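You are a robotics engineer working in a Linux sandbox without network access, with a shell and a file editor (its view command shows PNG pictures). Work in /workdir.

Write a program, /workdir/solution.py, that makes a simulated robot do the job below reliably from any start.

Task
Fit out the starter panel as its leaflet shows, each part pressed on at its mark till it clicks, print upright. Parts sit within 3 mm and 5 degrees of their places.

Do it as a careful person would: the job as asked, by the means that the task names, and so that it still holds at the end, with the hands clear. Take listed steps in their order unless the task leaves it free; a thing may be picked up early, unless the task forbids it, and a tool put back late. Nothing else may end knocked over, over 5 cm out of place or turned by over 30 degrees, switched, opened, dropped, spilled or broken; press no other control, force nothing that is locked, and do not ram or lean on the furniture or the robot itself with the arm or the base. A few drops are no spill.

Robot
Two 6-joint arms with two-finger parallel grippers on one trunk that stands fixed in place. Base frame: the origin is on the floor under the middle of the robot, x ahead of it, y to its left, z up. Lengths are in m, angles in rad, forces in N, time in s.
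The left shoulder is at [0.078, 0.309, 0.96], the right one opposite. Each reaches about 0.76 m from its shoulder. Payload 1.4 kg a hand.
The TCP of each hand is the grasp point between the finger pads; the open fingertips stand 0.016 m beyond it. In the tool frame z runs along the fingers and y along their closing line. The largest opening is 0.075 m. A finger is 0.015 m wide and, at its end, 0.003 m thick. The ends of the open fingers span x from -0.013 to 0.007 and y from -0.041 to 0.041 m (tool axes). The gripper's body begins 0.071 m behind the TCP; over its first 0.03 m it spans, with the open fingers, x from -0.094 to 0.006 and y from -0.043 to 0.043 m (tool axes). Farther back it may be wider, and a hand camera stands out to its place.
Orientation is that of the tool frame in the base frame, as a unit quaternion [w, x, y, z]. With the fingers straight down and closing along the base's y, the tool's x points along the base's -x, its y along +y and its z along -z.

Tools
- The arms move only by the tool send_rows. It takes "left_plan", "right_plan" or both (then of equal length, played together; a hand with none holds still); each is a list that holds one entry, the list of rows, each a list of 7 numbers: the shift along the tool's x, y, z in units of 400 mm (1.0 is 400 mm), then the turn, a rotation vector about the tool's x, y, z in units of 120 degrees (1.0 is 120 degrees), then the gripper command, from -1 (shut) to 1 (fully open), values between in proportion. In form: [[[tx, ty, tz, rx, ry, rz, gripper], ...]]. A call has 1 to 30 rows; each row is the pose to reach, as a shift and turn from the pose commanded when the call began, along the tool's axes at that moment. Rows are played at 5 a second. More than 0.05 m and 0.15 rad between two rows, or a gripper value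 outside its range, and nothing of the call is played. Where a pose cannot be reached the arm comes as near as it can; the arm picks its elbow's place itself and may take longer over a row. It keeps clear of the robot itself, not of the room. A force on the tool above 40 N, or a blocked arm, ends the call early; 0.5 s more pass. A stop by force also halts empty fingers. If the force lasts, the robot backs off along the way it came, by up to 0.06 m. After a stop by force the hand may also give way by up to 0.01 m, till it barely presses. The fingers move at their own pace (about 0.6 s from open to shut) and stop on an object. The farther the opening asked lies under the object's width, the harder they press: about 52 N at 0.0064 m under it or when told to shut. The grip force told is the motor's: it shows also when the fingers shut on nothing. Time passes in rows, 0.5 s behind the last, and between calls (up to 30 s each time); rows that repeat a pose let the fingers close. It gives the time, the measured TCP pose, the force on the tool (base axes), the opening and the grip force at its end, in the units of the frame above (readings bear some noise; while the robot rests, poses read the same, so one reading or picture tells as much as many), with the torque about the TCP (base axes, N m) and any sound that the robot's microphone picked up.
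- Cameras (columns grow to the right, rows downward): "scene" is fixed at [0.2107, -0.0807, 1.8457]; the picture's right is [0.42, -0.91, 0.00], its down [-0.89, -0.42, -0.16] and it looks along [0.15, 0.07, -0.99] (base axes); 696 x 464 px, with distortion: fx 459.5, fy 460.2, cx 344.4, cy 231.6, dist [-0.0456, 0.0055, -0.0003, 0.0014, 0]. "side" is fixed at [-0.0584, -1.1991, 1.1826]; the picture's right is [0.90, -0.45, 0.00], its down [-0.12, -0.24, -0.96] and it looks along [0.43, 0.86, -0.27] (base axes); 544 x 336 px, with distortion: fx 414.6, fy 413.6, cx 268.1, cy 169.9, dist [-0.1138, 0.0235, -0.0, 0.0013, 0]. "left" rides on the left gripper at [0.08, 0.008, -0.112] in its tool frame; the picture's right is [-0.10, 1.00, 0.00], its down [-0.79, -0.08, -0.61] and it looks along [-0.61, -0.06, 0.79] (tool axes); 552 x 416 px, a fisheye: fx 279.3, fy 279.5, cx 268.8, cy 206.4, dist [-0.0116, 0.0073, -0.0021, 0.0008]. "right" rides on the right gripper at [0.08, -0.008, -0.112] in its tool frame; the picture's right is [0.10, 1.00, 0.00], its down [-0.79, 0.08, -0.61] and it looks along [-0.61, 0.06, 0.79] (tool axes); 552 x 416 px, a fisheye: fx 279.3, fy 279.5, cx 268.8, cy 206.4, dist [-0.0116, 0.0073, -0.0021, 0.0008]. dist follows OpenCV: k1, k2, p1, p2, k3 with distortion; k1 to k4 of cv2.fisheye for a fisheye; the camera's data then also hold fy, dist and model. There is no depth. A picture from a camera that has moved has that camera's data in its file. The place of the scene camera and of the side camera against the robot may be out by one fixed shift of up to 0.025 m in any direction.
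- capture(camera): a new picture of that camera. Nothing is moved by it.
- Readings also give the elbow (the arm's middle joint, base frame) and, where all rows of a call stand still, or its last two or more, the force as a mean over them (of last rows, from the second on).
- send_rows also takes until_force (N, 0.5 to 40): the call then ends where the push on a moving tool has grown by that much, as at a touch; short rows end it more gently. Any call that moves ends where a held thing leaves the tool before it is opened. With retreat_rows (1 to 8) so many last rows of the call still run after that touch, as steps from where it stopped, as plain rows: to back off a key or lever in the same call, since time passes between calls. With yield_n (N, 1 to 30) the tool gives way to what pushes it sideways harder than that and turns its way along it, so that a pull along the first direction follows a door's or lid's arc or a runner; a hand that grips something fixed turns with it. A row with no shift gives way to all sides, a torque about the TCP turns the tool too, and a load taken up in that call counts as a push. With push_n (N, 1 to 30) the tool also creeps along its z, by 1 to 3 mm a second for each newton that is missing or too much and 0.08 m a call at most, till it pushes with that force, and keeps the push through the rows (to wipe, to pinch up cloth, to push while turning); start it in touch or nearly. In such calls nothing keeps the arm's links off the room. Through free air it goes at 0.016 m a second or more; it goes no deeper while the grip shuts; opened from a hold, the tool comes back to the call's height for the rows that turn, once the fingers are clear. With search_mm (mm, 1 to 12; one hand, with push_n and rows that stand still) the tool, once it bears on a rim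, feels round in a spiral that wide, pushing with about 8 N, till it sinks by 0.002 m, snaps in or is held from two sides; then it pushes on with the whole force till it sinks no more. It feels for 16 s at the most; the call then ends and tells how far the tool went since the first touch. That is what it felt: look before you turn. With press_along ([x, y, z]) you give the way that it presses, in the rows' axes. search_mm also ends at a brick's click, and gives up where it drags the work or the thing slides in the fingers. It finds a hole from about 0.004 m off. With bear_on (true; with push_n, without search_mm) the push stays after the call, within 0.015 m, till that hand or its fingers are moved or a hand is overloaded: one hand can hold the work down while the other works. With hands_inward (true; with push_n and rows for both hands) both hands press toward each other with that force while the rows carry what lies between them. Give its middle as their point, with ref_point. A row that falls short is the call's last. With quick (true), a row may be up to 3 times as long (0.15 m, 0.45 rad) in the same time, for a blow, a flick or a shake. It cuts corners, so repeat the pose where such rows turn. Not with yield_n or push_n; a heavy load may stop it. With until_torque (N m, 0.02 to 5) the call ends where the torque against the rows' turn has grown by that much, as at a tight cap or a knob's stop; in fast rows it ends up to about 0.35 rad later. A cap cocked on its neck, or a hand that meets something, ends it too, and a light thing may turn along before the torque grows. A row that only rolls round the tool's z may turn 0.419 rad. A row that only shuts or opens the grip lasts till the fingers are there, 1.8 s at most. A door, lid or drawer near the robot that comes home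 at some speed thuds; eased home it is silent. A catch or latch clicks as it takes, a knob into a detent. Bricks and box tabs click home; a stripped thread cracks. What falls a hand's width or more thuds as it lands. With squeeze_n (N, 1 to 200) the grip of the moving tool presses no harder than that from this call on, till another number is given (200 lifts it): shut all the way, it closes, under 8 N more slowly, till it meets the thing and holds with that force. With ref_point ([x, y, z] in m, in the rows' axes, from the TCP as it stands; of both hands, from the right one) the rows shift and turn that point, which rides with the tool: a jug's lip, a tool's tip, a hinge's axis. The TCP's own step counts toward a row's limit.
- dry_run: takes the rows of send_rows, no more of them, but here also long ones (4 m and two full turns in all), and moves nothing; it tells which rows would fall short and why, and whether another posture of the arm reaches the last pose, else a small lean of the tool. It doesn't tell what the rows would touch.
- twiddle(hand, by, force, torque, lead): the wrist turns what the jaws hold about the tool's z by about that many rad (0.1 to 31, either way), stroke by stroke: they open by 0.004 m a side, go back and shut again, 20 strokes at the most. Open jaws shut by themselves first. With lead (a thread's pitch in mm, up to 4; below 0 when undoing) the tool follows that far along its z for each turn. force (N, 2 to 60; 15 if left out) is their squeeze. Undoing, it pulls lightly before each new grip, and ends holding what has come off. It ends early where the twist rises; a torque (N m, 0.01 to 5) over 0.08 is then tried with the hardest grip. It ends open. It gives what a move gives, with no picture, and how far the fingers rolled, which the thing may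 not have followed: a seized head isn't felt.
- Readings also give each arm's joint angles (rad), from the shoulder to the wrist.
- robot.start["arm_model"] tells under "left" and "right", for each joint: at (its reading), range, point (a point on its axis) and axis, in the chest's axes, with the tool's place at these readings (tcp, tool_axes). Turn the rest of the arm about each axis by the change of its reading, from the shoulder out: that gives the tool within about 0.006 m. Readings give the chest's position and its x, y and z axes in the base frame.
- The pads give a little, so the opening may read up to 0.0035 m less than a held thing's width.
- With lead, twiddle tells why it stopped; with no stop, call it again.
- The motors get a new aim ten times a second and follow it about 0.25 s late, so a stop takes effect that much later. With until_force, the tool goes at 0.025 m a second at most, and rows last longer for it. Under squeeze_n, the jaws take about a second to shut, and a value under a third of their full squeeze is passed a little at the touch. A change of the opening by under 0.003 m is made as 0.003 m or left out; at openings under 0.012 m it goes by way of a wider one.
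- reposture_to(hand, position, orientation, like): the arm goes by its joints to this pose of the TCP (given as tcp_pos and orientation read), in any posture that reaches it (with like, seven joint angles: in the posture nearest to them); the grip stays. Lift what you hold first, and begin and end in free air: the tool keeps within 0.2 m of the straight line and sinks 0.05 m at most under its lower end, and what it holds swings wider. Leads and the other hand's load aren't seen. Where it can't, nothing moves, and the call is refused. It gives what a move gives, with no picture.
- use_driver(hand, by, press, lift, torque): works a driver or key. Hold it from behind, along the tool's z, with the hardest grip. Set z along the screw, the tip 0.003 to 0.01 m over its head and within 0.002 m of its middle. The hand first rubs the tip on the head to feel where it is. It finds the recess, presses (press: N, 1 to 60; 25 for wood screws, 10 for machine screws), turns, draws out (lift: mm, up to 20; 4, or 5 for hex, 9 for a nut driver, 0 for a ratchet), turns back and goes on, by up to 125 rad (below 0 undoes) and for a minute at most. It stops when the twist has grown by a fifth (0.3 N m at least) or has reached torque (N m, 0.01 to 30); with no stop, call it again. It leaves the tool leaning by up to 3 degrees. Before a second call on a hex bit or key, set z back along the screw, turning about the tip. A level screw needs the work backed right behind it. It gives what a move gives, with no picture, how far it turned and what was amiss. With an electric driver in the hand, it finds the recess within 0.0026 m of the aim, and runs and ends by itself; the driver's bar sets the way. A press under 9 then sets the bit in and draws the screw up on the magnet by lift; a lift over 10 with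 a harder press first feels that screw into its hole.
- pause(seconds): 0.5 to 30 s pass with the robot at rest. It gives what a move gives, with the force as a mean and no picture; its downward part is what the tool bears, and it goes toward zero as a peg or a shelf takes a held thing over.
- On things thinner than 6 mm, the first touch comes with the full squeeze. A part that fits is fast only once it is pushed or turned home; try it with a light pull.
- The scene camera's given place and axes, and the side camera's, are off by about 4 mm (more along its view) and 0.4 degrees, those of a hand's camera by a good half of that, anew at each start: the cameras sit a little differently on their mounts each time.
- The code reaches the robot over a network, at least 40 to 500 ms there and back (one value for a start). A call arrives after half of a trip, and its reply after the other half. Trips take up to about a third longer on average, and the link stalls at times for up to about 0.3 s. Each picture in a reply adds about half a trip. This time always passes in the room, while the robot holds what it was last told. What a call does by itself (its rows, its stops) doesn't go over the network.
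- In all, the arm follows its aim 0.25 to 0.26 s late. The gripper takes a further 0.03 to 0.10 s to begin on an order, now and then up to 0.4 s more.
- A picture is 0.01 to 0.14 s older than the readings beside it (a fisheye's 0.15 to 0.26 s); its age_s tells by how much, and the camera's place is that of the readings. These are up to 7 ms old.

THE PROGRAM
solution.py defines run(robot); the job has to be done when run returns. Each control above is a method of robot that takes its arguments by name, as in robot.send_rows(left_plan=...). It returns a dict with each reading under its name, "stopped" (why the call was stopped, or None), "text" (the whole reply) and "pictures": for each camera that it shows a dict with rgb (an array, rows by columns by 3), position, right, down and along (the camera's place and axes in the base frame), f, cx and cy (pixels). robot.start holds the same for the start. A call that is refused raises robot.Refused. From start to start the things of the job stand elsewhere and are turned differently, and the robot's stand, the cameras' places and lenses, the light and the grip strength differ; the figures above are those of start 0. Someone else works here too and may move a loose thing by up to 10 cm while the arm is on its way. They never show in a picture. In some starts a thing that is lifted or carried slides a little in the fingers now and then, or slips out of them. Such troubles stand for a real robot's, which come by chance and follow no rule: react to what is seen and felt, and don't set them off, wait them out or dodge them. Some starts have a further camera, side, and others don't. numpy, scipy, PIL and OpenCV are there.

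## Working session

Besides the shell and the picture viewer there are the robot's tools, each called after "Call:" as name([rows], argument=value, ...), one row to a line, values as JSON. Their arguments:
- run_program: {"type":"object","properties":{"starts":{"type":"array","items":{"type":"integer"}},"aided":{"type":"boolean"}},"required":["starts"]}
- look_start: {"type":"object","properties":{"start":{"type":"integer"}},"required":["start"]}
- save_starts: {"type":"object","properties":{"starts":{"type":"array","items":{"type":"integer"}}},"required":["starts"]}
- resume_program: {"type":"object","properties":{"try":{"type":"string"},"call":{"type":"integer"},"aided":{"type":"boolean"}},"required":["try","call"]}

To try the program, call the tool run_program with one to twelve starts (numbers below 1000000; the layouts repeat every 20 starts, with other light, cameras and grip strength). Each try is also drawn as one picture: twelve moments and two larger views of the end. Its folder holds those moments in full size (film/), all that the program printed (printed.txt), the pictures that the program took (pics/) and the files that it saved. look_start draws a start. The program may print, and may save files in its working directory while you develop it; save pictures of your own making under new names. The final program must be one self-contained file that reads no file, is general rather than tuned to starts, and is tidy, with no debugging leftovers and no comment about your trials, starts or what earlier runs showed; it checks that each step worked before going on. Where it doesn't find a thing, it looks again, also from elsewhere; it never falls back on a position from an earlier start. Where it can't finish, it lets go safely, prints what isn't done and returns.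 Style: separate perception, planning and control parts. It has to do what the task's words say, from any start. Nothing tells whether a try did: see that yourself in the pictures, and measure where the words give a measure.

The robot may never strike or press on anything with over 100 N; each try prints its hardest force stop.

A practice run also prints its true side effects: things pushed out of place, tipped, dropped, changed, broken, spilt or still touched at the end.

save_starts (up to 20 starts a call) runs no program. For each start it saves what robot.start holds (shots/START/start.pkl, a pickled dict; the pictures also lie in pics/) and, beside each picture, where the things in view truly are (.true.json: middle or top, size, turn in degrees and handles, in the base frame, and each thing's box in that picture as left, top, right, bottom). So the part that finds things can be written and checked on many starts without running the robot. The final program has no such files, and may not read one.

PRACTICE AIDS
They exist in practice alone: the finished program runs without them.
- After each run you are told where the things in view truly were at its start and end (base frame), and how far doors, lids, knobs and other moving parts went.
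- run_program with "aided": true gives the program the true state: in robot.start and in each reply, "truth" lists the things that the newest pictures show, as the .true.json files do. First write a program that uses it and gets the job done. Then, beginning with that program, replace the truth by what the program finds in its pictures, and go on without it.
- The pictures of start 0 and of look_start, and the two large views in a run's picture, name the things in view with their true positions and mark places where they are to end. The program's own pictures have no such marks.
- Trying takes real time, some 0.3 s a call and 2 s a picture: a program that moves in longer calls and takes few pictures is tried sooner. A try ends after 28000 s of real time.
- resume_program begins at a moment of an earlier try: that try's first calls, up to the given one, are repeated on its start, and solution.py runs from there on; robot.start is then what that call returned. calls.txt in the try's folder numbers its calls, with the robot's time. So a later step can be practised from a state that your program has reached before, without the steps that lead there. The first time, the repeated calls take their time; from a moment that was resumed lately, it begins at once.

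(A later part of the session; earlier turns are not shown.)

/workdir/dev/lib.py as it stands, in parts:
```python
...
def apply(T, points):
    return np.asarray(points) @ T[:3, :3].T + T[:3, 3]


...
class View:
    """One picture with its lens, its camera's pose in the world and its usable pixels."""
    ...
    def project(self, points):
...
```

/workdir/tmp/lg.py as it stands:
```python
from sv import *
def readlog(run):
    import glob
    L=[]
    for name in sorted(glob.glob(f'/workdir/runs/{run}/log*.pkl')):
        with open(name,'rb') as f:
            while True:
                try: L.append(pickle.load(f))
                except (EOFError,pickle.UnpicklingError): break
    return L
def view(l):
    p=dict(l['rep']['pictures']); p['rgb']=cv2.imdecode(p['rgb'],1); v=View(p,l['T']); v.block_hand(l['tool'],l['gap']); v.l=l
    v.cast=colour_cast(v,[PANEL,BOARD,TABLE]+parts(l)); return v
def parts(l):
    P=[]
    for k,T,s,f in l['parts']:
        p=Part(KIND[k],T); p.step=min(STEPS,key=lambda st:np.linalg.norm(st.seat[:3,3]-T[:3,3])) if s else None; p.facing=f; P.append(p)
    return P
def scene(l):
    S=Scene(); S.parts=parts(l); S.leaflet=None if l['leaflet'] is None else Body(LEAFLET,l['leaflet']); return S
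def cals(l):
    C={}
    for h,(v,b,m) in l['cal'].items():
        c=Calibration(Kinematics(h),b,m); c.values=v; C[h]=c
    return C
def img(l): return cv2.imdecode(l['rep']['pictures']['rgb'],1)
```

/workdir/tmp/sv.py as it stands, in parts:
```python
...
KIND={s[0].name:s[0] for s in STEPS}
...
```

Call:
run_program(starts=[61,62,64,66,67,69,70,72,76,83,85,88], aided=true)

```text
start 61: the program ran to its end; ended at 2184 s after 1159 calls; force stops 0; side effects: none; picture: runs/022_start61/film.png
truly, at the start (base frame, m): wide breaker middle [0.513, 0.182, 0.755], turned 32.0 degrees; narrow breaker middle [0.458, 0.275, 0.766], turned -90.0 degrees; narrow breaker middle [0.338, 0.275, 0.766], turned -90.0 degrees; blue timer middle [0.395, 0.335, 0.738], turned 90.0 degrees; relay socket middle [0.231, 0.028, 0.744], turned 179.0 degrees; end stop middle [0.232, -0.217, 0.734], turned 29.0 degrees; rail contactor middle [0.338, 0.135, 0.768], turned -90.0 degrees; overload relay middle [0.473, -0.23, 0.765], turned -90.0 degrees; grey terminal middle [0.226, -0.137, 0.735], turned 0.0 degrees; grey terminal middle [0.229, -0.049, 0.735], turned 21.0 degrees; grey terminal middle [0.343, -0.202, 0.735], turned -71.0 degrees; blue terminal middle [0.357, -0.435, 0.732], turned -90.0 degrees; green terminal middle [0.254, -0.391, 0.735], turned 116.0 degrees; end stop middle [0.298, -0.315, 0.745], turned -90.0 degrees; orange relay middle [0.511, -0.463, 0.73], turned 65.0 degrees; black contact block middle [0.519, -0.325, 0.745], turned 157.0 degrees
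truly, at the end (base frame, m): wide breaker middle [0.465, 0.009, 0.774], turned -90.0 degrees; narrow breaker middle [0.465, -0.027, 0.774], turned -90.0 degrees; narrow breaker middle [0.465, -0.045, 0.774], turned -90.0 degrees; blue timer middle [0.465, -0.065, 0.772], turned -90.0 degrees; relay socket middle [0.465, -0.091, 0.752], turned 90.0 degrees; end stop middle [0.321, -0.125, 0.753], turned -91.0 degrees; rail contactor middle [0.321, 0.013, 0.776], turned -90.0 degrees; overload relay middle [0.321, -0.034, 0.773], turned -90.0 degrees; grey terminal middle [0.321, -0.075, 0.758], turned 90.0 degrees; grey terminal middle [0.321, -0.087, 0.758], turned 90.0 degrees; grey terminal middle [0.321, -0.063, 0.758], turned 90.0 degrees; blue terminal middle [0.321, -0.101, 0.758], turned -90.0 degrees; green terminal middle [0.321, -0.113, 0.758], turned -90.0 degrees; end stop middle [0.465, -0.11, 0.753], turned -91.0 degrees; orange relay middle [0.465, -0.09, 0.781], turned -90.0 degrees; black contact block middle [0.321, 0.013, 0.827], turned -90.0 degrees
.............1... 1159 calls 48 min

start 62: the program ran to its end; ended at 1960 s after 981 calls; force stops 0; side effects: none; picture: runs/022_start62/film.png
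truly, at the start (base frame, m): wide breaker middle [0.552, 0.113, 0.752], turned 0.0 degrees; narrow breaker middle [0.458, 0.275, 0.766], turned -90.0 degrees; narrow breaker middle [0.338, 0.275, 0.766], turned -90.0 degrees; blue timer middle [0.458, 0.218, 0.764], turned -90.0 degrees; relay socket middle [0.338, 0.212, 0.744], turned -90.0 degrees; end stop middle [0.243, -0.357, 0.734], turned 106.0 degrees; rail contactor middle [0.338, 0.135, 0.768], turned -90.0 degrees; overload relay middle [0.473, -0.23, 0.765], turned -90.0 degrees; grey terminal middle [0.383, -0.215, 0.75], turned -90.0 degrees; grey terminal middle [0.383, -0.315, 0.75], turned -90.0 degrees; grey terminal middle [0.298, -0.215, 0.75], turned -90.0 degrees; blue terminal middle [0.383, -0.365, 0.75], turned -90.0 degrees; green terminal middle [0.26, -0.267, 0.735], turned -65.0 degrees; end stop middle [0.222, -0.158, 0.734], turned 176.0 degrees; orange relay middle [0.469, -0.422, 0.739], turned -93.0 degrees; black contact block middle [0.392, -0.455, 0.736], turned -77.0 degrees
truly, at the end (base frame, m): wide breaker middle [0.465, 0.008, 0.774], turned -90.0 degrees; narrow breaker middle [0.465, -0.027, 0.774], turned -90.0 degrees; narrow breaker middle [0.465, -0.045, 0.774], turned -90.0 degrees; blue timer middle [0.465, -0.067, 0.772], turned -90.0 degrees; relay socket middle [0.465, -0.091, 0.752], turned -90.0 degrees; end stop middle [0.465, -0.11, 0.753], turned -91.0 degrees; rail contactor middle [0.322, 0.012, 0.776], turned -90.0 degrees; overload relay middle [0.322, -0.034, 0.773], turned -90.0 degrees; grey terminal middle [0.321, -0.087, 0.758], turned -90.0 degrees; grey terminal middle [0.321, -0.075, 0.758], turned -89.0 degrees; grey terminal middle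 [0.321, -0.063, 0.758], turned -90.0 degrees; blue terminal middle [0.321, -0.101, 0.758], turned -90.0 degrees; green terminal middle [0.321, -0.113, 0.758], turned -90.0 degrees; end stop middle [0.321, -0.125, 0.753], turned -90.0 degrees; orange relay middle [0.465, -0.091, 0.781], turned -90.0 degrees; black contact block middle [0.322, 0.012, 0.827], turned 89.0 degrees
................. 981 calls 43 min

start 64: the program ran to its end; ended at 1856 s after 1100 calls; force stops 0; side effects: none; picture: runs/022_start64/film.png
truly, at the start (base frame, m): wide breaker middle [0.458, 0.19, 0.766], turned -90.0 degrees; narrow breaker middle [0.458, 0.325, 0.766], turned -90.0 degrees; narrow breaker middle [0.338, 0.325, 0.766], turned -90.0 degrees; blue timer middle [0.436, 0.4, 0.736], turned 90.0 degrees; relay socket middle [0.323, 0.408, 0.733], turned -83.0 degrees; end stop middle [0.253, -0.22, 0.734], turned -81.0 degrees; rail contactor middle [0.338, 0.185, 0.768], turned -90.0 degrees; overload relay middle [0.473, -0.18, 0.765], turned -90.0 degrees; grey terminal middle [0.383, -0.165, 0.75], turned -90.0 degrees; grey terminal middle [0.383, -0.265, 0.75], turned -90.0 degrees; grey terminal middle [0.231, -0.172, 0.735], turned 147.0 degrees; blue terminal middle [0.286, -0.375, 0.734], turned -90.0 degrees; green terminal middle [0.319, -0.159, 0.735], turned -66.0 degrees; end stop middle [0.243, -0.269, 0.734], turned -117.0 degrees; orange relay middle [0.485, -0.407, 0.73], turned -62.0 degrees; black contact block middle [0.473, -0.258, 0.745], turned -90.0 degrees
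truly, at the end (base frame, m): wide breaker middle [0.465, 0.059, 0.774], turned -90.0 degrees; narrow breaker middle [0.465, 0.023, 0.774], turned -90.0 degrees; narrow breaker middle [0.465, 0.006, 0.774], turned -90.0 degrees; blue timer middle [0.465, -0.015, 0.772], turned -90.0 degrees; relay socket middle [0.465, -0.041, 0.752], turned 90.0 degrees; end stop middle [0.465, -0.062, 0.753], turned -90.0 degrees; rail contactor middle [0.321, 0.063, 0.776], turned -90.0 degrees; overload relay middle [0.321, 0.016, 0.773], turned -90.0 degrees; grey terminal middle [0.321, -0.013, 0.758], turned -90.0 degrees; grey terminal middle [0.321, -0.025, 0.758], turned -90.0 degrees; grey terminal middle [0.321, -0.037, 0.758], turned 90.0 degrees; blue terminal middle [0.322, -0.049, 0.758], turned 90.0 degrees; green terminal middle [0.321, -0.064, 0.758], turned 90.0 degrees; end stop middle [0.322, -0.075, 0.754], turned -90.0 degrees; orange relay middle [0.465, -0.041, 0.781], turned -90.0 degrees; black contact block middle [0.321, 0.063, 0.827], turned -90.0 degrees
11.....1......... 1100 calls 41 min

start 66: the program ran to its end; ended at 2765 s after 1549 calls; force stops 0; side effects: none; picture: runs/022_start66/film.png
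truly, at the start (base frame, m): wide breaker middle [0.583, 0.254, 0.755], turned 0.0 degrees; narrow breaker middle [0.508, 0.375, 0.766], turned -90.0 degrees; narrow breaker middle [0.388, 0.375, 0.766], turned -90.0 degrees; blue timer middle [0.459, 0.459, 0.735], turned 82.0 degrees; relay socket middle [0.388, 0.312, 0.744], turned -90.0 degrees; end stop middle [0.348, -0.165, 0.745], turned -90.0 degrees; rail contactor middle [0.388, 0.235, 0.768], turned -90.0 degrees; overload relay middle [0.523, -0.13, 0.765], turned -90.0 degrees; grey terminal middle [0.433, -0.115, 0.75], turned -90.0 degrees; grey terminal middle [0.433, -0.215, 0.75], turned -90.0 degrees; grey terminal middle [0.282, -0.142, 0.735], turned -136.0 degrees; blue terminal middle [0.283, -0.277, 0.735], turned -16.0 degrees; green terminal middle [0.433, -0.165, 0.75], turned -90.0 degrees; end stop middle [0.348, -0.215, 0.745], turned -90.0 degrees; orange relay middle [0.44, -0.329, 0.737], turned -90.0 degrees; black contact block middle [0.518, -0.372, 0.736], turned -158.0 degrees
truly, at the end (base frame, m): wide breaker middle [0.515, 0.11, 0.774], turned -90.0 degrees; narrow breaker middle [0.515, 0.074, 0.774], turned -90.0 degrees; narrow breaker middle [0.515, 0.056, 0.774], turned -90.0 degrees; blue timer middle [0.515, 0.036, 0.772], turned -90.0 degrees; relay socket middle [0.515, 0.01, 0.752], turned -90.0 degrees; end stop middle [0.371, -0.023, 0.753], turned 90.0 degrees; rail contactor middle [0.371, 0.113, 0.776], turned -90.0 degrees; overload relay middle [0.371, 0.067, 0.774], turned -90.0 degrees; grey terminal middle [0.371, 0.038, 0.758], turned 90.0 degrees; grey terminal middle [0.371, 0.026, 0.758], turned -90.0 degrees; grey terminal middle [0.371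, 0.014, 0.758], turned -90.0 degrees; blue terminal middle [0.371, 0.002, 0.758], turned -90.0 degrees; green terminal middle [0.371, -0.011, 0.758], turned -90.0 degrees; end stop middle [0.515, -0.009, 0.753], turned -90.0 degrees; orange relay middle [0.515, 0.01, 0.781], turned 91.0 degrees; black contact block middle [0.371, 0.113, 0.827], turned -90.0 degrees
.1.12......11.... 1549 calls 56 min

start 67: the program ran to its end; ended at 2107 s after 1100 calls; force stops 1, the hardest at 40 N; side effects: none; picture: runs/022_start67/film.png
truly, at the start (base frame, m): wide breaker middle [0.557, 0.389, 0.752], turned 0.0 degrees; narrow breaker middle [0.458, 0.425, 0.766], turned -90.0 degrees; narrow breaker middle [0.338, 0.425, 0.766], turned -90.0 degrees; blue timer middle [0.414, 0.5, 0.736], turned 90.0 degrees; relay socket middle [0.338, 0.362, 0.744], turned -90.0 degrees; end stop middle [0.285, -0.047, 0.734], turned 174.0 degrees; rail contactor middle [0.338, 0.285, 0.768], turned -90.0 degrees; overload relay middle [0.505, -0.084, 0.751], turned -43.0 degrees; grey terminal middle [0.235, 0.134, 0.735], turned -7.0 degrees; grey terminal middle [0.265, -0.227, 0.735], turned 15.0 degrees; grey terminal middle [0.236, -0.061, 0.735], turned 26.0 degrees; blue terminal middle [0.341, -0.288, 0.732], turned -90.0 degrees; green terminal middle [0.401, -0.063, 0.735], turned -120.0 degrees; end stop middle [0.219, 0.06, 0.734], turned -174.0 degrees; orange relay middle [0.418, -0.295, 0.73], turned -44.0 degrees; black contact block middle [0.473, -0.158, 0.745], turned -90.0 degrees
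truly, at the end (base frame, m): wide breaker middle [0.465, 0.158, 0.774], turned -90.0 degrees; narrow breaker middle [0.465, 0.105, 0.774], turned -90.0 degrees; narrow breaker middle [0.465, 0.123, 0.774], turned -90.0 degrees; blue timer middle [0.465, 0.084, 0.772], turned -90.0 degrees; relay socket middle [0.465, 0.059, 0.752], turned 90.0 degrees; end stop middle [0.465, 0.04, 0.753], turned 90.0 degrees; rail contactor middle [0.322, 0.162, 0.777], turned -90.0 degrees; overload relay middle [0.321, 0.117, 0.773], turned -90.0 degrees; grey terminal middle [0.321, 0.088, 0.758], turned 90.0 degrees; grey terminal middle [0.321, 0.076, 0.758], turned 90.0 degrees; grey terminal middle [0.321, 0.063, 0.758], turned 90.0 degrees; blue terminal middle [0.321, 0.051, 0.758], turned -90.0 degrees; green terminal middle [0.321, 0.038, 0.758], turned 91.0 degrees; end stop middle [0.321, 0.026, 0.753], turned 89.0 degrees; orange relay middle [0.465, 0.058, 0.781], turned -90.0 degrees; black contact block middle [0.323, 0.162, 0.827], turned 90.0 degrees
...1....11....... 1100 calls 44 min

start 69: the program ran to its end; ended at 1933 s after 1163 calls; force stops 0; side effects: none; picture: runs/022_start69/film.png
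truly, at the start (base frame, m): wide breaker middle [0.522, 0.168, 0.755], turned 18.0 degrees; narrow breaker middle [0.458, 0.325, 0.766], turned -90.0 degrees; narrow breaker middle [0.338, 0.325, 0.766], turned -90.0 degrees; blue timer middle [0.5, 0.391, 0.737], turned 90.0 degrees; relay socket middle [0.283, 0.402, 0.733], turned 161.0 degrees; end stop middle [0.227, -0.018, 0.734], turned 30.0 degrees; rail contactor middle [0.338, 0.185, 0.768], turned -90.0 degrees; overload relay middle [0.473, -0.397, 0.748], turned -90.0 degrees; grey terminal middle [0.383, -0.165, 0.75], turned -90.0 degrees; grey terminal middle [0.31, -0.38, 0.733], turned -90.0 degrees; grey terminal middle [0.244, -0.146, 0.735], turned -57.0 degrees; blue terminal middle [0.235, -0.274, 0.735], turned -23.0 degrees; green terminal middle [0.319, -0.146, 0.735], turned -66.0 degrees; end stop middle [0.247, -0.195, 0.734], turned -66.0 degrees; orange relay middle [0.493, -0.229, 0.739], turned -109.0 degrees; black contact block middle [0.394, -0.38, 0.743], turned 66.0 degrees
truly, at the end (base frame, m): wide breaker middle [0.465, 0.058, 0.774], turned -90.0 degrees; narrow breaker middle [0.465, 0.023, 0.774], turned -90.0 degrees; narrow breaker middle [0.466, 0.005, 0.774], turned -90.0 degrees; blue timer middle [0.465, -0.015, 0.772], turned -90.0 degrees; relay socket middle [0.465, -0.041, 0.752], turned 90.0 degrees; end stop middle [0.321, -0.075, 0.754], turned 90.0 degrees; rail contactor middle [0.321, 0.062, 0.776], turned -90.0 degrees; overload relay middle [0.321, 0.017, 0.773], turned -90.0 degrees; grey terminal middle [0.321, -0.012, 0.758], turned -90.0 degrees; grey terminal middle [0.321, -0.037, 0.758], turned 89.0 degrees; grey terminal middle [0.321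, -0.024, 0.758], turned 89.0 degrees; blue terminal middle [0.321, -0.049, 0.758], turned 90.0 degrees; green terminal middle [0.321, -0.064, 0.758], turned -90.0 degrees; end stop middle [0.465, -0.061, 0.753], turned -90.0 degrees; orange relay middle [0.465, -0.041, 0.781], turned -90.0 degrees; black contact block middle [0.321, 0.062, 0.827], turned -90.0 degrees
.......1......... 1163 calls 44 min

start 70: the program ran to its end; ended at 1838 s after 1131 calls; force stops 0; side effects: none; picture: runs/022_start70/film.png
truly, at the start (base frame, m): wide breaker middle [0.596, 0.143, 0.753], turned 0.0 degrees; narrow breaker middle [0.508, 0.275, 0.766], turned -90.0 degrees; narrow breaker middle [0.388, 0.275, 0.766], turned -90.0 degrees; blue timer middle [0.505, 0.332, 0.738], turned 90.0 degrees; relay socket middle [0.393, 0.351, 0.733], turned -115.0 degrees; end stop middle [0.319, -0.392, 0.734], turned 32.0 degrees; rail contactor middle [0.388, 0.135, 0.768], turned -90.0 degrees; overload relay middle [0.523, -0.23, 0.765], turned -90.0 degrees; grey terminal middle [0.433, -0.215, 0.75], turned -90.0 degrees; grey terminal middle [0.433, -0.315, 0.75], turned -90.0 degrees; grey terminal middle [0.304, -0.204, 0.735], turned 17.0 degrees; blue terminal middle [0.418, -0.434, 0.732], turned -90.0 degrees; green terminal middle [0.284, -0.006, 0.735], turned 117.0 degrees; end stop middle [0.29, -0.325, 0.734], turned -160.0 degrees; orange relay middle [0.531, -0.456, 0.73], turned -177.0 degrees; black contact block middle [0.561, -0.371, 0.745], turned -38.0 degrees
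truly, at the end (base frame, m): wide breaker middle [0.515, 0.008, 0.774], turned -90.0 degrees; narrow breaker middle [0.515, -0.028, 0.774], turned -90.0 degrees; narrow breaker middle [0.515, -0.047, 0.774], turned -90.0 degrees; blue timer middle [0.515, -0.066, 0.772], turned -90.0 degrees; relay socket middle [0.515, -0.091, 0.752], turned 90.0 degrees; end stop middle [0.515, -0.11, 0.753], turned 91.0 degrees; rail contactor middle [0.371, 0.011, 0.776], turned -90.0 degrees; overload relay middle [0.371, -0.034, 0.773], turned -90.0 degrees; grey terminal middle [0.371, -0.075, 0.758], turned -90.0 degrees; grey terminal middle [0.371, -0.063, 0.758], turned -90.0 degrees; grey terminal middle [0.371, -0.088, 0.758], turned 90.0 degrees; blue terminal middle [0.371, -0.1, 0.758], turned -90.0 degrees; green terminal middle [0.371, -0.112, 0.758], turned 90.0 degrees; end stop middle [0.371, -0.126, 0.753], turned -90.0 degrees; orange relay middle [0.515, -0.091, 0.781], turned -91.0 degrees; black contact block middle [0.371, 0.011, 0.827], turned 90.0 degrees
1................ 1131 calls 42 min

start 72: the program ran to its end; ended at 1784 s after 945 calls; force stops 0; side effects: none; picture: runs/022_start72/film.png
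truly, at the start (base frame, m): wide breaker middle [0.557, 0.25, 0.752], turned -17.0 degrees; narrow breaker middle [0.458, 0.325, 0.766], turned -90.0 degrees; narrow breaker middle [0.338, 0.325, 0.766], turned -90.0 degrees; blue timer middle [0.458, 0.268, 0.764], turned -90.0 degrees; relay socket middle [0.338, 0.262, 0.744], turned -90.0 degrees; end stop middle [0.243, -0.33, 0.734], turned 142.0 degrees; rail contactor middle [0.338, 0.185, 0.768], turned -90.0 degrees; overload relay middle [0.516, -0.335, 0.751], turned 13.0 degrees; grey terminal middle [0.383, -0.165, 0.75], turned -90.0 degrees; grey terminal middle [0.383, -0.265, 0.75], turned -90.0 degrees; grey terminal middle [0.275, -0.238, 0.735], turned 10.0 degrees; blue terminal middle [0.383, -0.315, 0.75], turned -90.0 degrees; green terminal middle [0.383, -0.215, 0.75], turned -90.0 degrees; end stop middle [0.276, -0.132, 0.734], turned -88.0 degrees; orange relay middle [0.433, -0.4, 0.73], turned -170.0 degrees; black contact block middle [0.508, -0.231, 0.745], turned -50.0 degrees
truly, at the end (base frame, m): wide breaker middle [0.465, 0.059, 0.774], turned -90.0 degrees; narrow breaker middle [0.465, 0.005, 0.774], turned -90.0 degrees; narrow breaker middle [0.465, 0.023, 0.774], turned -90.0 degrees; blue timer middle [0.465, -0.015, 0.772], turned -90.0 degrees; relay socket middle [0.465, -0.041, 0.752], turned 90.0 degrees; end stop middle [0.465, -0.06, 0.753], turned -90.0 degrees; rail contactor middle [0.321, 0.062, 0.776], turned -90.0 degrees; overload relay middle [0.321, 0.016, 0.773], turned -90.0 degrees; grey terminal middle [0.321, -0.025, 0.758], turned -90.0 degrees; grey terminal middle [0.321, -0.013, 0.758], turned -91.0 degrees; grey terminal middle [0.321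, -0.038, 0.758], turned 91.0 degrees; blue terminal middle [0.321, -0.05, 0.758], turned -91.0 degrees; green terminal middle [0.321, -0.063, 0.758], turned 89.0 degrees; end stop middle [0.321, -0.074, 0.753], turned -90.0 degrees; orange relay middle [0.465, -0.041, 0.781], turned -90.0 degrees; black contact block middle [0.322, 0.062, 0.827], turned 90.0 degrees
.......1......... 945 calls 40 min

start 76: the program ran to its end; ended at 2435 s after 1274 calls; force stops 0; side effects: none; picture: runs/022_start76/film.png
truly, at the start (base frame, m): wide breaker middle [0.638, 0.187, 0.754], turned 0.0 degrees; narrow breaker middle [0.558, 0.325, 0.766], turned -90.0 degrees; narrow breaker middle [0.438, 0.325, 0.766], turned -90.0 degrees; blue timer middle [0.504, 0.383, 0.738], turned 90.0 degrees; relay socket middle [0.41, 0.404, 0.733], turned -78.0 degrees; end stop middle [0.398, -0.215, 0.745], turned -90.0 degrees; rail contactor middle [0.438, 0.185, 0.768], turned -90.0 degrees; overload relay middle [0.61, -0.229, 0.751], turned 9.0 degrees; grey terminal middle [0.398, -0.379, 0.733], turned -90.0 degrees; grey terminal middle [0.349, -0.307, 0.735], turned -39.0 degrees; grey terminal middle [0.341, -0.149, 0.735], turned 65.0 degrees; blue terminal middle [0.346, -0.234, 0.735], turned -173.0 degrees; green terminal middle [0.334, -0.098, 0.735], turned 4.0 degrees; end stop middle [0.48, -0.143, 0.734], turned 62.0 degrees; orange relay middle [0.604, -0.31, 0.739], turned 58.0 degrees; black contact block middle [0.523, -0.412, 0.736], turned -90.0 degrees
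truly, at the end (base frame, m): wide breaker middle [0.565, 0.059, 0.774], turned -90.0 degrees; narrow breaker middle [0.565, 0.004, 0.774], turned -90.0 degrees; narrow breaker middle [0.565, 0.022, 0.774], turned -91.0 degrees; blue timer middle [0.565, -0.016, 0.772], turned -90.0 degrees; relay socket middle [0.565, -0.041, 0.752], turned -90.0 degrees; end stop middle [0.565, -0.061, 0.753], turned -90.0 degrees; rail contactor middle [0.421, 0.063, 0.776], turned -90.0 degrees; overload relay middle [0.421, 0.016, 0.773], turned -90.0 degrees; grey terminal middle [0.421, -0.024, 0.758], turned 90.0 degrees; grey terminal middle [0.421, -0.036, 0.758], turned 90.0 degrees; grey terminal middle [0.422, -0.012, 0.758], turned 90.0 degrees; blue terminal middle [0.421, -0.048, 0.758], turned 90.0 degrees; green terminal middle [0.421, -0.064, 0.758], turned 90.0 degrees; end stop middle [0.421, -0.075, 0.753], turned -90.0 degrees; orange relay middle [0.565, -0.04, 0.781], turned -91.0 degrees; black contact block middle [0.421, 0.063, 0.827], turned 90.0 degrees
...1............. 1274 calls 53 min

start 83: the program ran to its end; ended at 1958 s after 1031 calls; force stops 0; side effects: none; picture: runs/022_start83/film.png
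truly, at the start (base frame, m): wide breaker middle [0.553, 0.403, 0.752], turned 8.0 degrees; narrow breaker middle [0.458, 0.425, 0.766], turned -90.0 degrees; narrow breaker middle [0.338, 0.425, 0.766], turned -90.0 degrees; blue timer middle [0.454, 0.473, 0.74], turned 89.0 degrees; relay socket middle [0.338, 0.362, 0.744], turned -90.0 degrees; end stop middle [0.241, -0.233, 0.734], turned -145.0 degrees; rail contactor middle [0.338, 0.285, 0.768], turned -90.0 degrees; overload relay middle [0.473, -0.08, 0.765], turned -90.0 degrees; grey terminal middle [0.243, 0.005, 0.735], turned 20.0 degrees; grey terminal middle [0.37, -0.065, 0.735], turned -46.0 degrees; grey terminal middle [0.298, -0.065, 0.75], turned -90.0 degrees; blue terminal middle [0.315, -0.28, 0.733], turned -90.0 degrees; green terminal middle [0.226, 0.094, 0.735], turned 128.0 degrees; end stop middle [0.254, -0.168, 0.734], turned -87.0 degrees; orange relay middle [0.48, -0.167, 0.739], turned 165.0 degrees; black contact block middle [0.501, -0.291, 0.741], turned -45.0 degrees
truly, at the end (base frame, m): wide breaker middle [0.465, 0.159, 0.774], turned -90.0 degrees; narrow breaker middle [0.465, 0.123, 0.774], turned -90.0 degrees; narrow breaker middle [0.465, 0.106, 0.774], turned -90.0 degrees; blue timer middle [0.465, 0.085, 0.772], turned -90.0 degrees; relay socket middle [0.465, 0.059, 0.752], turned 90.0 degrees; end stop middle [0.321, 0.027, 0.753], turned 90.0 degrees; rail contactor middle [0.321, 0.162, 0.776], turned -90.0 degrees; overload relay middle [0.321, 0.115, 0.773], turned -90.0 degrees; grey terminal middle [0.321, 0.063, 0.758], turned -90.0 degrees; grey terminal middle [0.321, 0.075, 0.758], turned -90.0 degrees; grey terminal middle [0.321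, 0.087, 0.758], turned -90.0 degrees; blue terminal middle [0.321, 0.051, 0.758], turned -90.0 degrees; green terminal middle [0.322, 0.038, 0.758], turned 90.0 degrees; end stop middle [0.465, 0.039, 0.753], turned -89.0 degrees; orange relay middle [0.466, 0.059, 0.782], turned 90.0 degrees; black contact block middle [0.322, 0.162, 0.827], turned 90.0 degrees
................. 1031 calls 42 min

start 85: the program ran to its end; ended at 2140 s after 1161 calls; force stops 1, the hardest at 40 N; side effects: none; picture: runs/022_start85/film.png
truly, at the start (base frame, m): wide breaker middle [0.608, 0.35, 0.752], turned 0.0 degrees; narrow breaker middle [0.508, 0.375, 0.766], turned -90.0 degrees; narrow breaker middle [0.388, 0.375, 0.766], turned -90.0 degrees; blue timer middle [0.432, 0.453, 0.736], turned 66.0 degrees; relay socket middle [0.388, 0.312, 0.744], turned -90.0 degrees; end stop middle [0.348, -0.165, 0.745], turned -90.0 degrees; rail contactor middle [0.388, 0.235, 0.768], turned -90.0 degrees; overload relay middle [0.563, -0.152, 0.751], turned -4.0 degrees; grey terminal middle [0.296, -0.103, 0.735], turned 32.0 degrees; grey terminal middle [0.407, -0.083, 0.735], turned 57.0 degrees; grey terminal middle [0.272, -0.166, 0.735], turned -165.0 degrees; blue terminal middle [0.367, -0.329, 0.733], turned -90.0 degrees; green terminal middle [0.292, -0.282, 0.735], turned -87.0 degrees; end stop middle [0.432, -0.213, 0.734], turned -101.0 degrees; orange relay middle [0.564, -0.28, 0.739], turned -179.0 degrees; black contact block middle [0.466, -0.334, 0.742], turned 162.0 degrees
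truly, at the end (base frame, m): wide breaker middle [0.515, 0.108, 0.774], turned -90.0 degrees; narrow breaker middle [0.515, 0.055, 0.774], turned -90.0 degrees; narrow breaker middle [0.515, 0.073, 0.774], turned -90.0 degrees; blue timer middle [0.515, 0.035, 0.772], turned -89.0 degrees; relay socket middle [0.515, 0.008, 0.752], turned -90.0 degrees; end stop middle [0.515, -0.011, 0.754], turned -90.0 degrees; rail contactor middle [0.371, 0.112, 0.776], turned -90.0 degrees; overload relay middle [0.371, 0.067, 0.773], turned -90.0 degrees; grey terminal middle [0.371, 0.038, 0.758], turned 89.0 degrees; grey terminal middle [0.371, 0.013, 0.758], turned 90.0 degrees; grey terminal middle [0.371, 0.026, 0.758], turned 90.0 degrees; blue terminal middle [0.371, 0.001, 0.758], turned -89.0 degrees; green terminal middle [0.371, -0.012, 0.758], turned -90.0 degrees; end stop middle [0.371, -0.024, 0.754], turned 90.0 degrees; orange relay middle [0.515, 0.008, 0.781], turned -89.0 degrees; black contact block middle [0.371, 0.112, 0.827], turned -90.0 degrees
..........12..... 1161 calls 46 min

start 88: the program ran to its end; ended at 2197 s after 1255 calls; force stops 0; side effects: none; picture: runs/022_start88/film.png
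truly, at the start (base frame, m): wide breaker middle [0.551, 0.195, 0.752], turned 0.0 degrees; narrow breaker middle [0.458, 0.325, 0.766], turned -90.0 degrees; narrow breaker middle [0.338, 0.325, 0.766], turned -90.0 degrees; blue timer middle [0.458, 0.268, 0.764], turned -90.0 degrees; relay socket middle [0.267, 0.381, 0.74], turned -4.0 degrees; end stop middle [0.236, 0.015, 0.734], turned -29.0 degrees; rail contactor middle [0.384, 0.156, 0.751], turned -42.0 degrees; overload relay middle [0.47, -0.422, 0.742], turned 113.0 degrees; grey terminal middle [0.39, -0.158, 0.735], turned 175.0 degrees; grey terminal middle [0.383, -0.265, 0.75], turned -90.0 degrees; grey terminal middle [0.242, -0.265, 0.735], turned 19.0 degrees; blue terminal middle [0.383, -0.315, 0.75], turned -90.0 degrees; green terminal middle [0.383, -0.215, 0.75], turned -90.0 degrees; end stop middle [0.25, -0.171, 0.734], turned 59.0 degrees; orange relay middle [0.473, -0.325, 0.749], turned -90.0 degrees; black contact block middle [0.5, -0.175, 0.745], turned 24.0 degrees
truly, at the end (base frame, m): wide breaker middle [0.465, 0.059, 0.774], turned -90.0 degrees; narrow breaker middle [0.465, 0.005, 0.774], turned -90.0 degrees; narrow breaker middle [0.465, 0.023, 0.774], turned -91.0 degrees; blue timer middle [0.465, -0.015, 0.772], turned -91.0 degrees; relay socket middle [0.465, -0.041, 0.752], turned -90.0 degrees; end stop middle [0.321, -0.073, 0.753], turned 90.0 degrees; rail contactor middle [0.321, 0.062, 0.776], turned -90.0 degrees; overload relay middle [0.321, 0.017, 0.773], turned -90.0 degrees; grey terminal middle [0.321, -0.024, 0.758], turned -89.0 degrees; grey terminal middle [0.321, -0.011, 0.758], turned 90.0 degrees; grey terminal middle [0.321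, -0.037, 0.758], turned -90.0 degrees; blue terminal middle [0.321, -0.05, 0.758], turned 89.0 degrees; green terminal middle [0.321, -0.062, 0.758], turned -90.0 degrees; end stop middle [0.465, -0.06, 0.754], turned -90.0 degrees; orange relay middle [0.465, -0.041, 0.781], turned 90.0 degrees; black contact block middle [0.321, 0.062, 0.827], turned -90.0 degrees
11.....1.....2... 1255 calls 48 min
```

```bash
cd /workdir; for d in runs/022_*; do echo $d snaps $(grep -o "snap" $d/out.txt | wc -l) pops $(grep -o "pop" $d/out.txt | wc -l) higher $(grep -c HIGHER $d/out.txt) blame $(grep -c BLAME $d/out.txt) stuck $(grep -c stuck $d/out.txt) pull $(grep -c "pull" $d/out.txt) dead $(grep -c "DEAD" $d/out.txt) $(tail -1 $d/out.txt); done; grep -H "SETBACK" runs/022_*/out.txt | sed 's/out.txt:.*SETBACK//' | cut -c1-150
```

```text
runs/022_start61 snaps 17 pops 0 higher 0 blame 0 stuck 5 pull 0 dead 0 f0.8 END calls 1159 cpu 190
runs/022_start62 snaps 17 pops 0 higher 0 blame 0 stuck 3 pull 1 dead 0 f0.5 END calls 981 cpu 135
runs/022_start64 snaps 17 pops 0 higher 0 blame 0 stuck 2 pull 0 dead 0 f2.0 END calls 1100 cpu 191
runs/022_start66 snaps 17 pops 0 higher 0 blame 0 stuck 12 pull 4 dead 0 f1.0 END calls 1549 cpu 134
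runs/022_start67 snaps 17 pops 0 higher 0 blame 0 stuck 0 pull 0 dead 0 f2.9 END calls 1100 cpu 250
runs/022_start69 snaps 17 pops 0 higher 0 blame 0 stuck 3 pull 1 dead 0 f1.4 END calls 1163 cpu 197
runs/022_start70 snaps 17 pops 0 higher 0 blame 0 stuck 1 pull 0 dead 0 f1.8 END calls 1131 cpu 194
runs/022_start72 snaps 17 pops 0 higher 0 blame 0 stuck 2 pull 1 dead 0 f1.8 END calls 945 cpu 110
runs/022_start76 snaps 17 pops 0 higher 0 blame 0 stuck 6 pull 0 dead 0 f1.2 END calls 1274 cpu 204
runs/022_start83 snaps 17 pops 0 higher 0 blame 0 stuck 2 pull 1 dead 0 f1.9 END calls 1031 cpu 167
runs/022_start85 snaps 17 pops 0 higher 0 blame 0 stuck 2 pull 1 dead 0 f1.4 END calls 1161 cpu 187
runs/022_start88 snaps 17 pops 0 higher 0 blame 0 stuck 6 pull 1 dead 0 f1.1 END calls 1255 cpu 189
runs/022_start61/ the end stop didn't click
runs/022_start64/ the left arm fell short: stopped in row 11 (left hand): the held thing left the tool; the commanded pose is now the measured one
runs/022_start64/ the left arm fell short: stopped in row 7 (left hand): the held thing left the tool; the commanded pose is now the measured one
runs/022_start64/ the right arm fell short: stopped in row 11 (right hand): the held thing left the tool; the commanded pose is now the measured one
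runs/022_start66/ the narrow breaker has slid in the fingers
runs/022_start66/ the timer has slid in the fingers
runs/022_start66/ the relay socket isn't where it was
runs/022_start66/ the relay socket didn't click
runs/022_start66/ the blue terminal isn't where it was
runs/022_start66/ the left arm fell short: stopped in row 6 (left hand): the held thing left the tool; the commanded pose is now the measured one
runs/022_start67/ the left arm fell short: stopped in row 8 (left hand): the held thing left the tool; the commanded pose is now the measured one
runs/022_start67/ the left arm fell short: out of reach
runs/022_start67/ the left arm fell short: stopped in row 3 (left hand): the force on the tool passed its limit at 40 N (the readings are from after t
runs/022_start69/ the overload relay can't be taken that way after all
runs/022_start70/ something is in the way of the left hand
runs/022_start72/ something is in the way of the right hand
runs/022_start76/ the timer isn't where it was
runs/022_start85/ the left arm fell short: stopped in row 5 (left hand): the held thing left the tool; the commanded pose is now the measured one
runs/022_start85/ the blue terminal isn't where it was
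runs/022_start85/ the left arm fell short: stopped in row 5 (left hand): the force on the tool passed its limit at 40 N (the readings are from after t
runs/022_start88/ the left arm fell short: stopped in row 5 (left hand): the held thing left the tool; the commanded pose is now the measured one
runs/022_start88/ the left arm fell short: stopped in row 6 (left hand): the held thing left the tool; the commanded pose is now the measured one
runs/022_start88/ the overload relay can't be taken that way after all
runs/022_start88/ the end stop didn't click
runs/022_start88/ the end stop has slid in the fingers
```

View /workdir/runs/022_start76/film.png

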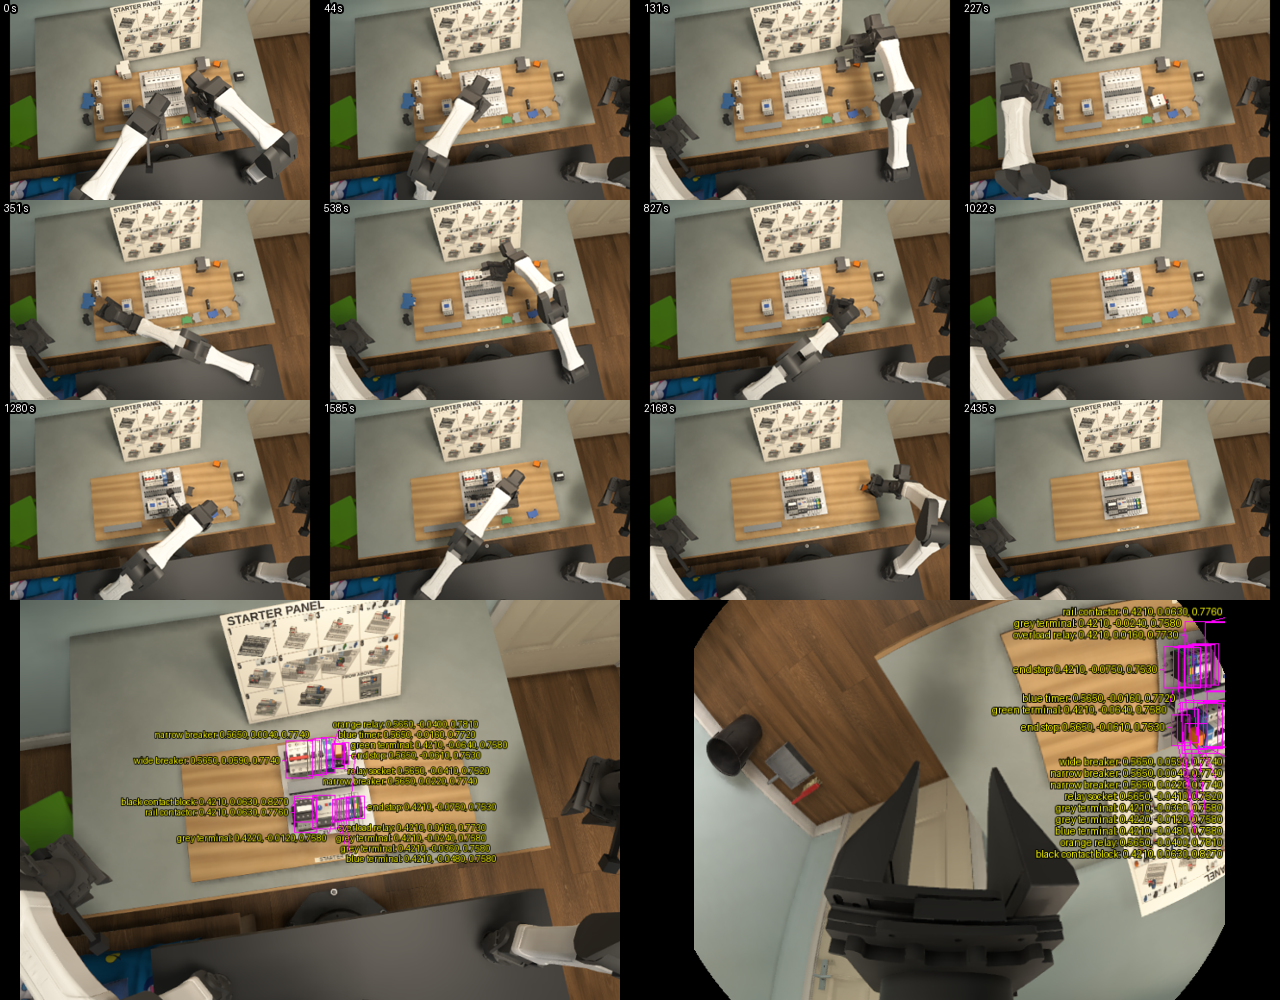

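```bash
cd /workdir/tmp && cat > v1.py <<'EOF'
from lg import *
tiles=[]
for name in ('grey terminal','blue terminal','green terminal','contact block','orange relay','relay socket','end stop'):
    best=[]
    for run in ('022_start62','022_start83','022_start72','022_start70'):
        c=[]
        for l in readlog(run):
            if 'T' not in l or not l['parts'] or l['match']<.6: continue
            for i,(k,T,s,f) in enumerate(l['parts']):
                if k!=name or T[2,2]<.95: continue
                top=apply(T,[0,0,KIND[k].shape.high[2]]); d=l['T'][:3,3]-top; r=np.linalg.norm(d)
                if (-d/r)@l['T'][:3,2]>.85: c.append((d[2]/r**3,l,top))
        _,l,top=max(c,key=lambda e:e[0]); p=dict(l['rep']['pictures']); p['rgb']=img(l); v=View(p,l['T']); u=v.project(top).astype(int)
        tiles.append(cv2.resize(p['rgb'][max(u[1]-30,0):u[1]+30,max(u[0]-50,0):u[0]+50],(300,180),interpolation=cv2.INTER_CUBIC)[...,::-1])
cv2.imwrite('a.png',np.vstack([np.hstack(tiles[i:i+4]) for i in range(0,len(tiles),4)]))
EOF
python v1.py
```

```text
(no output)
```

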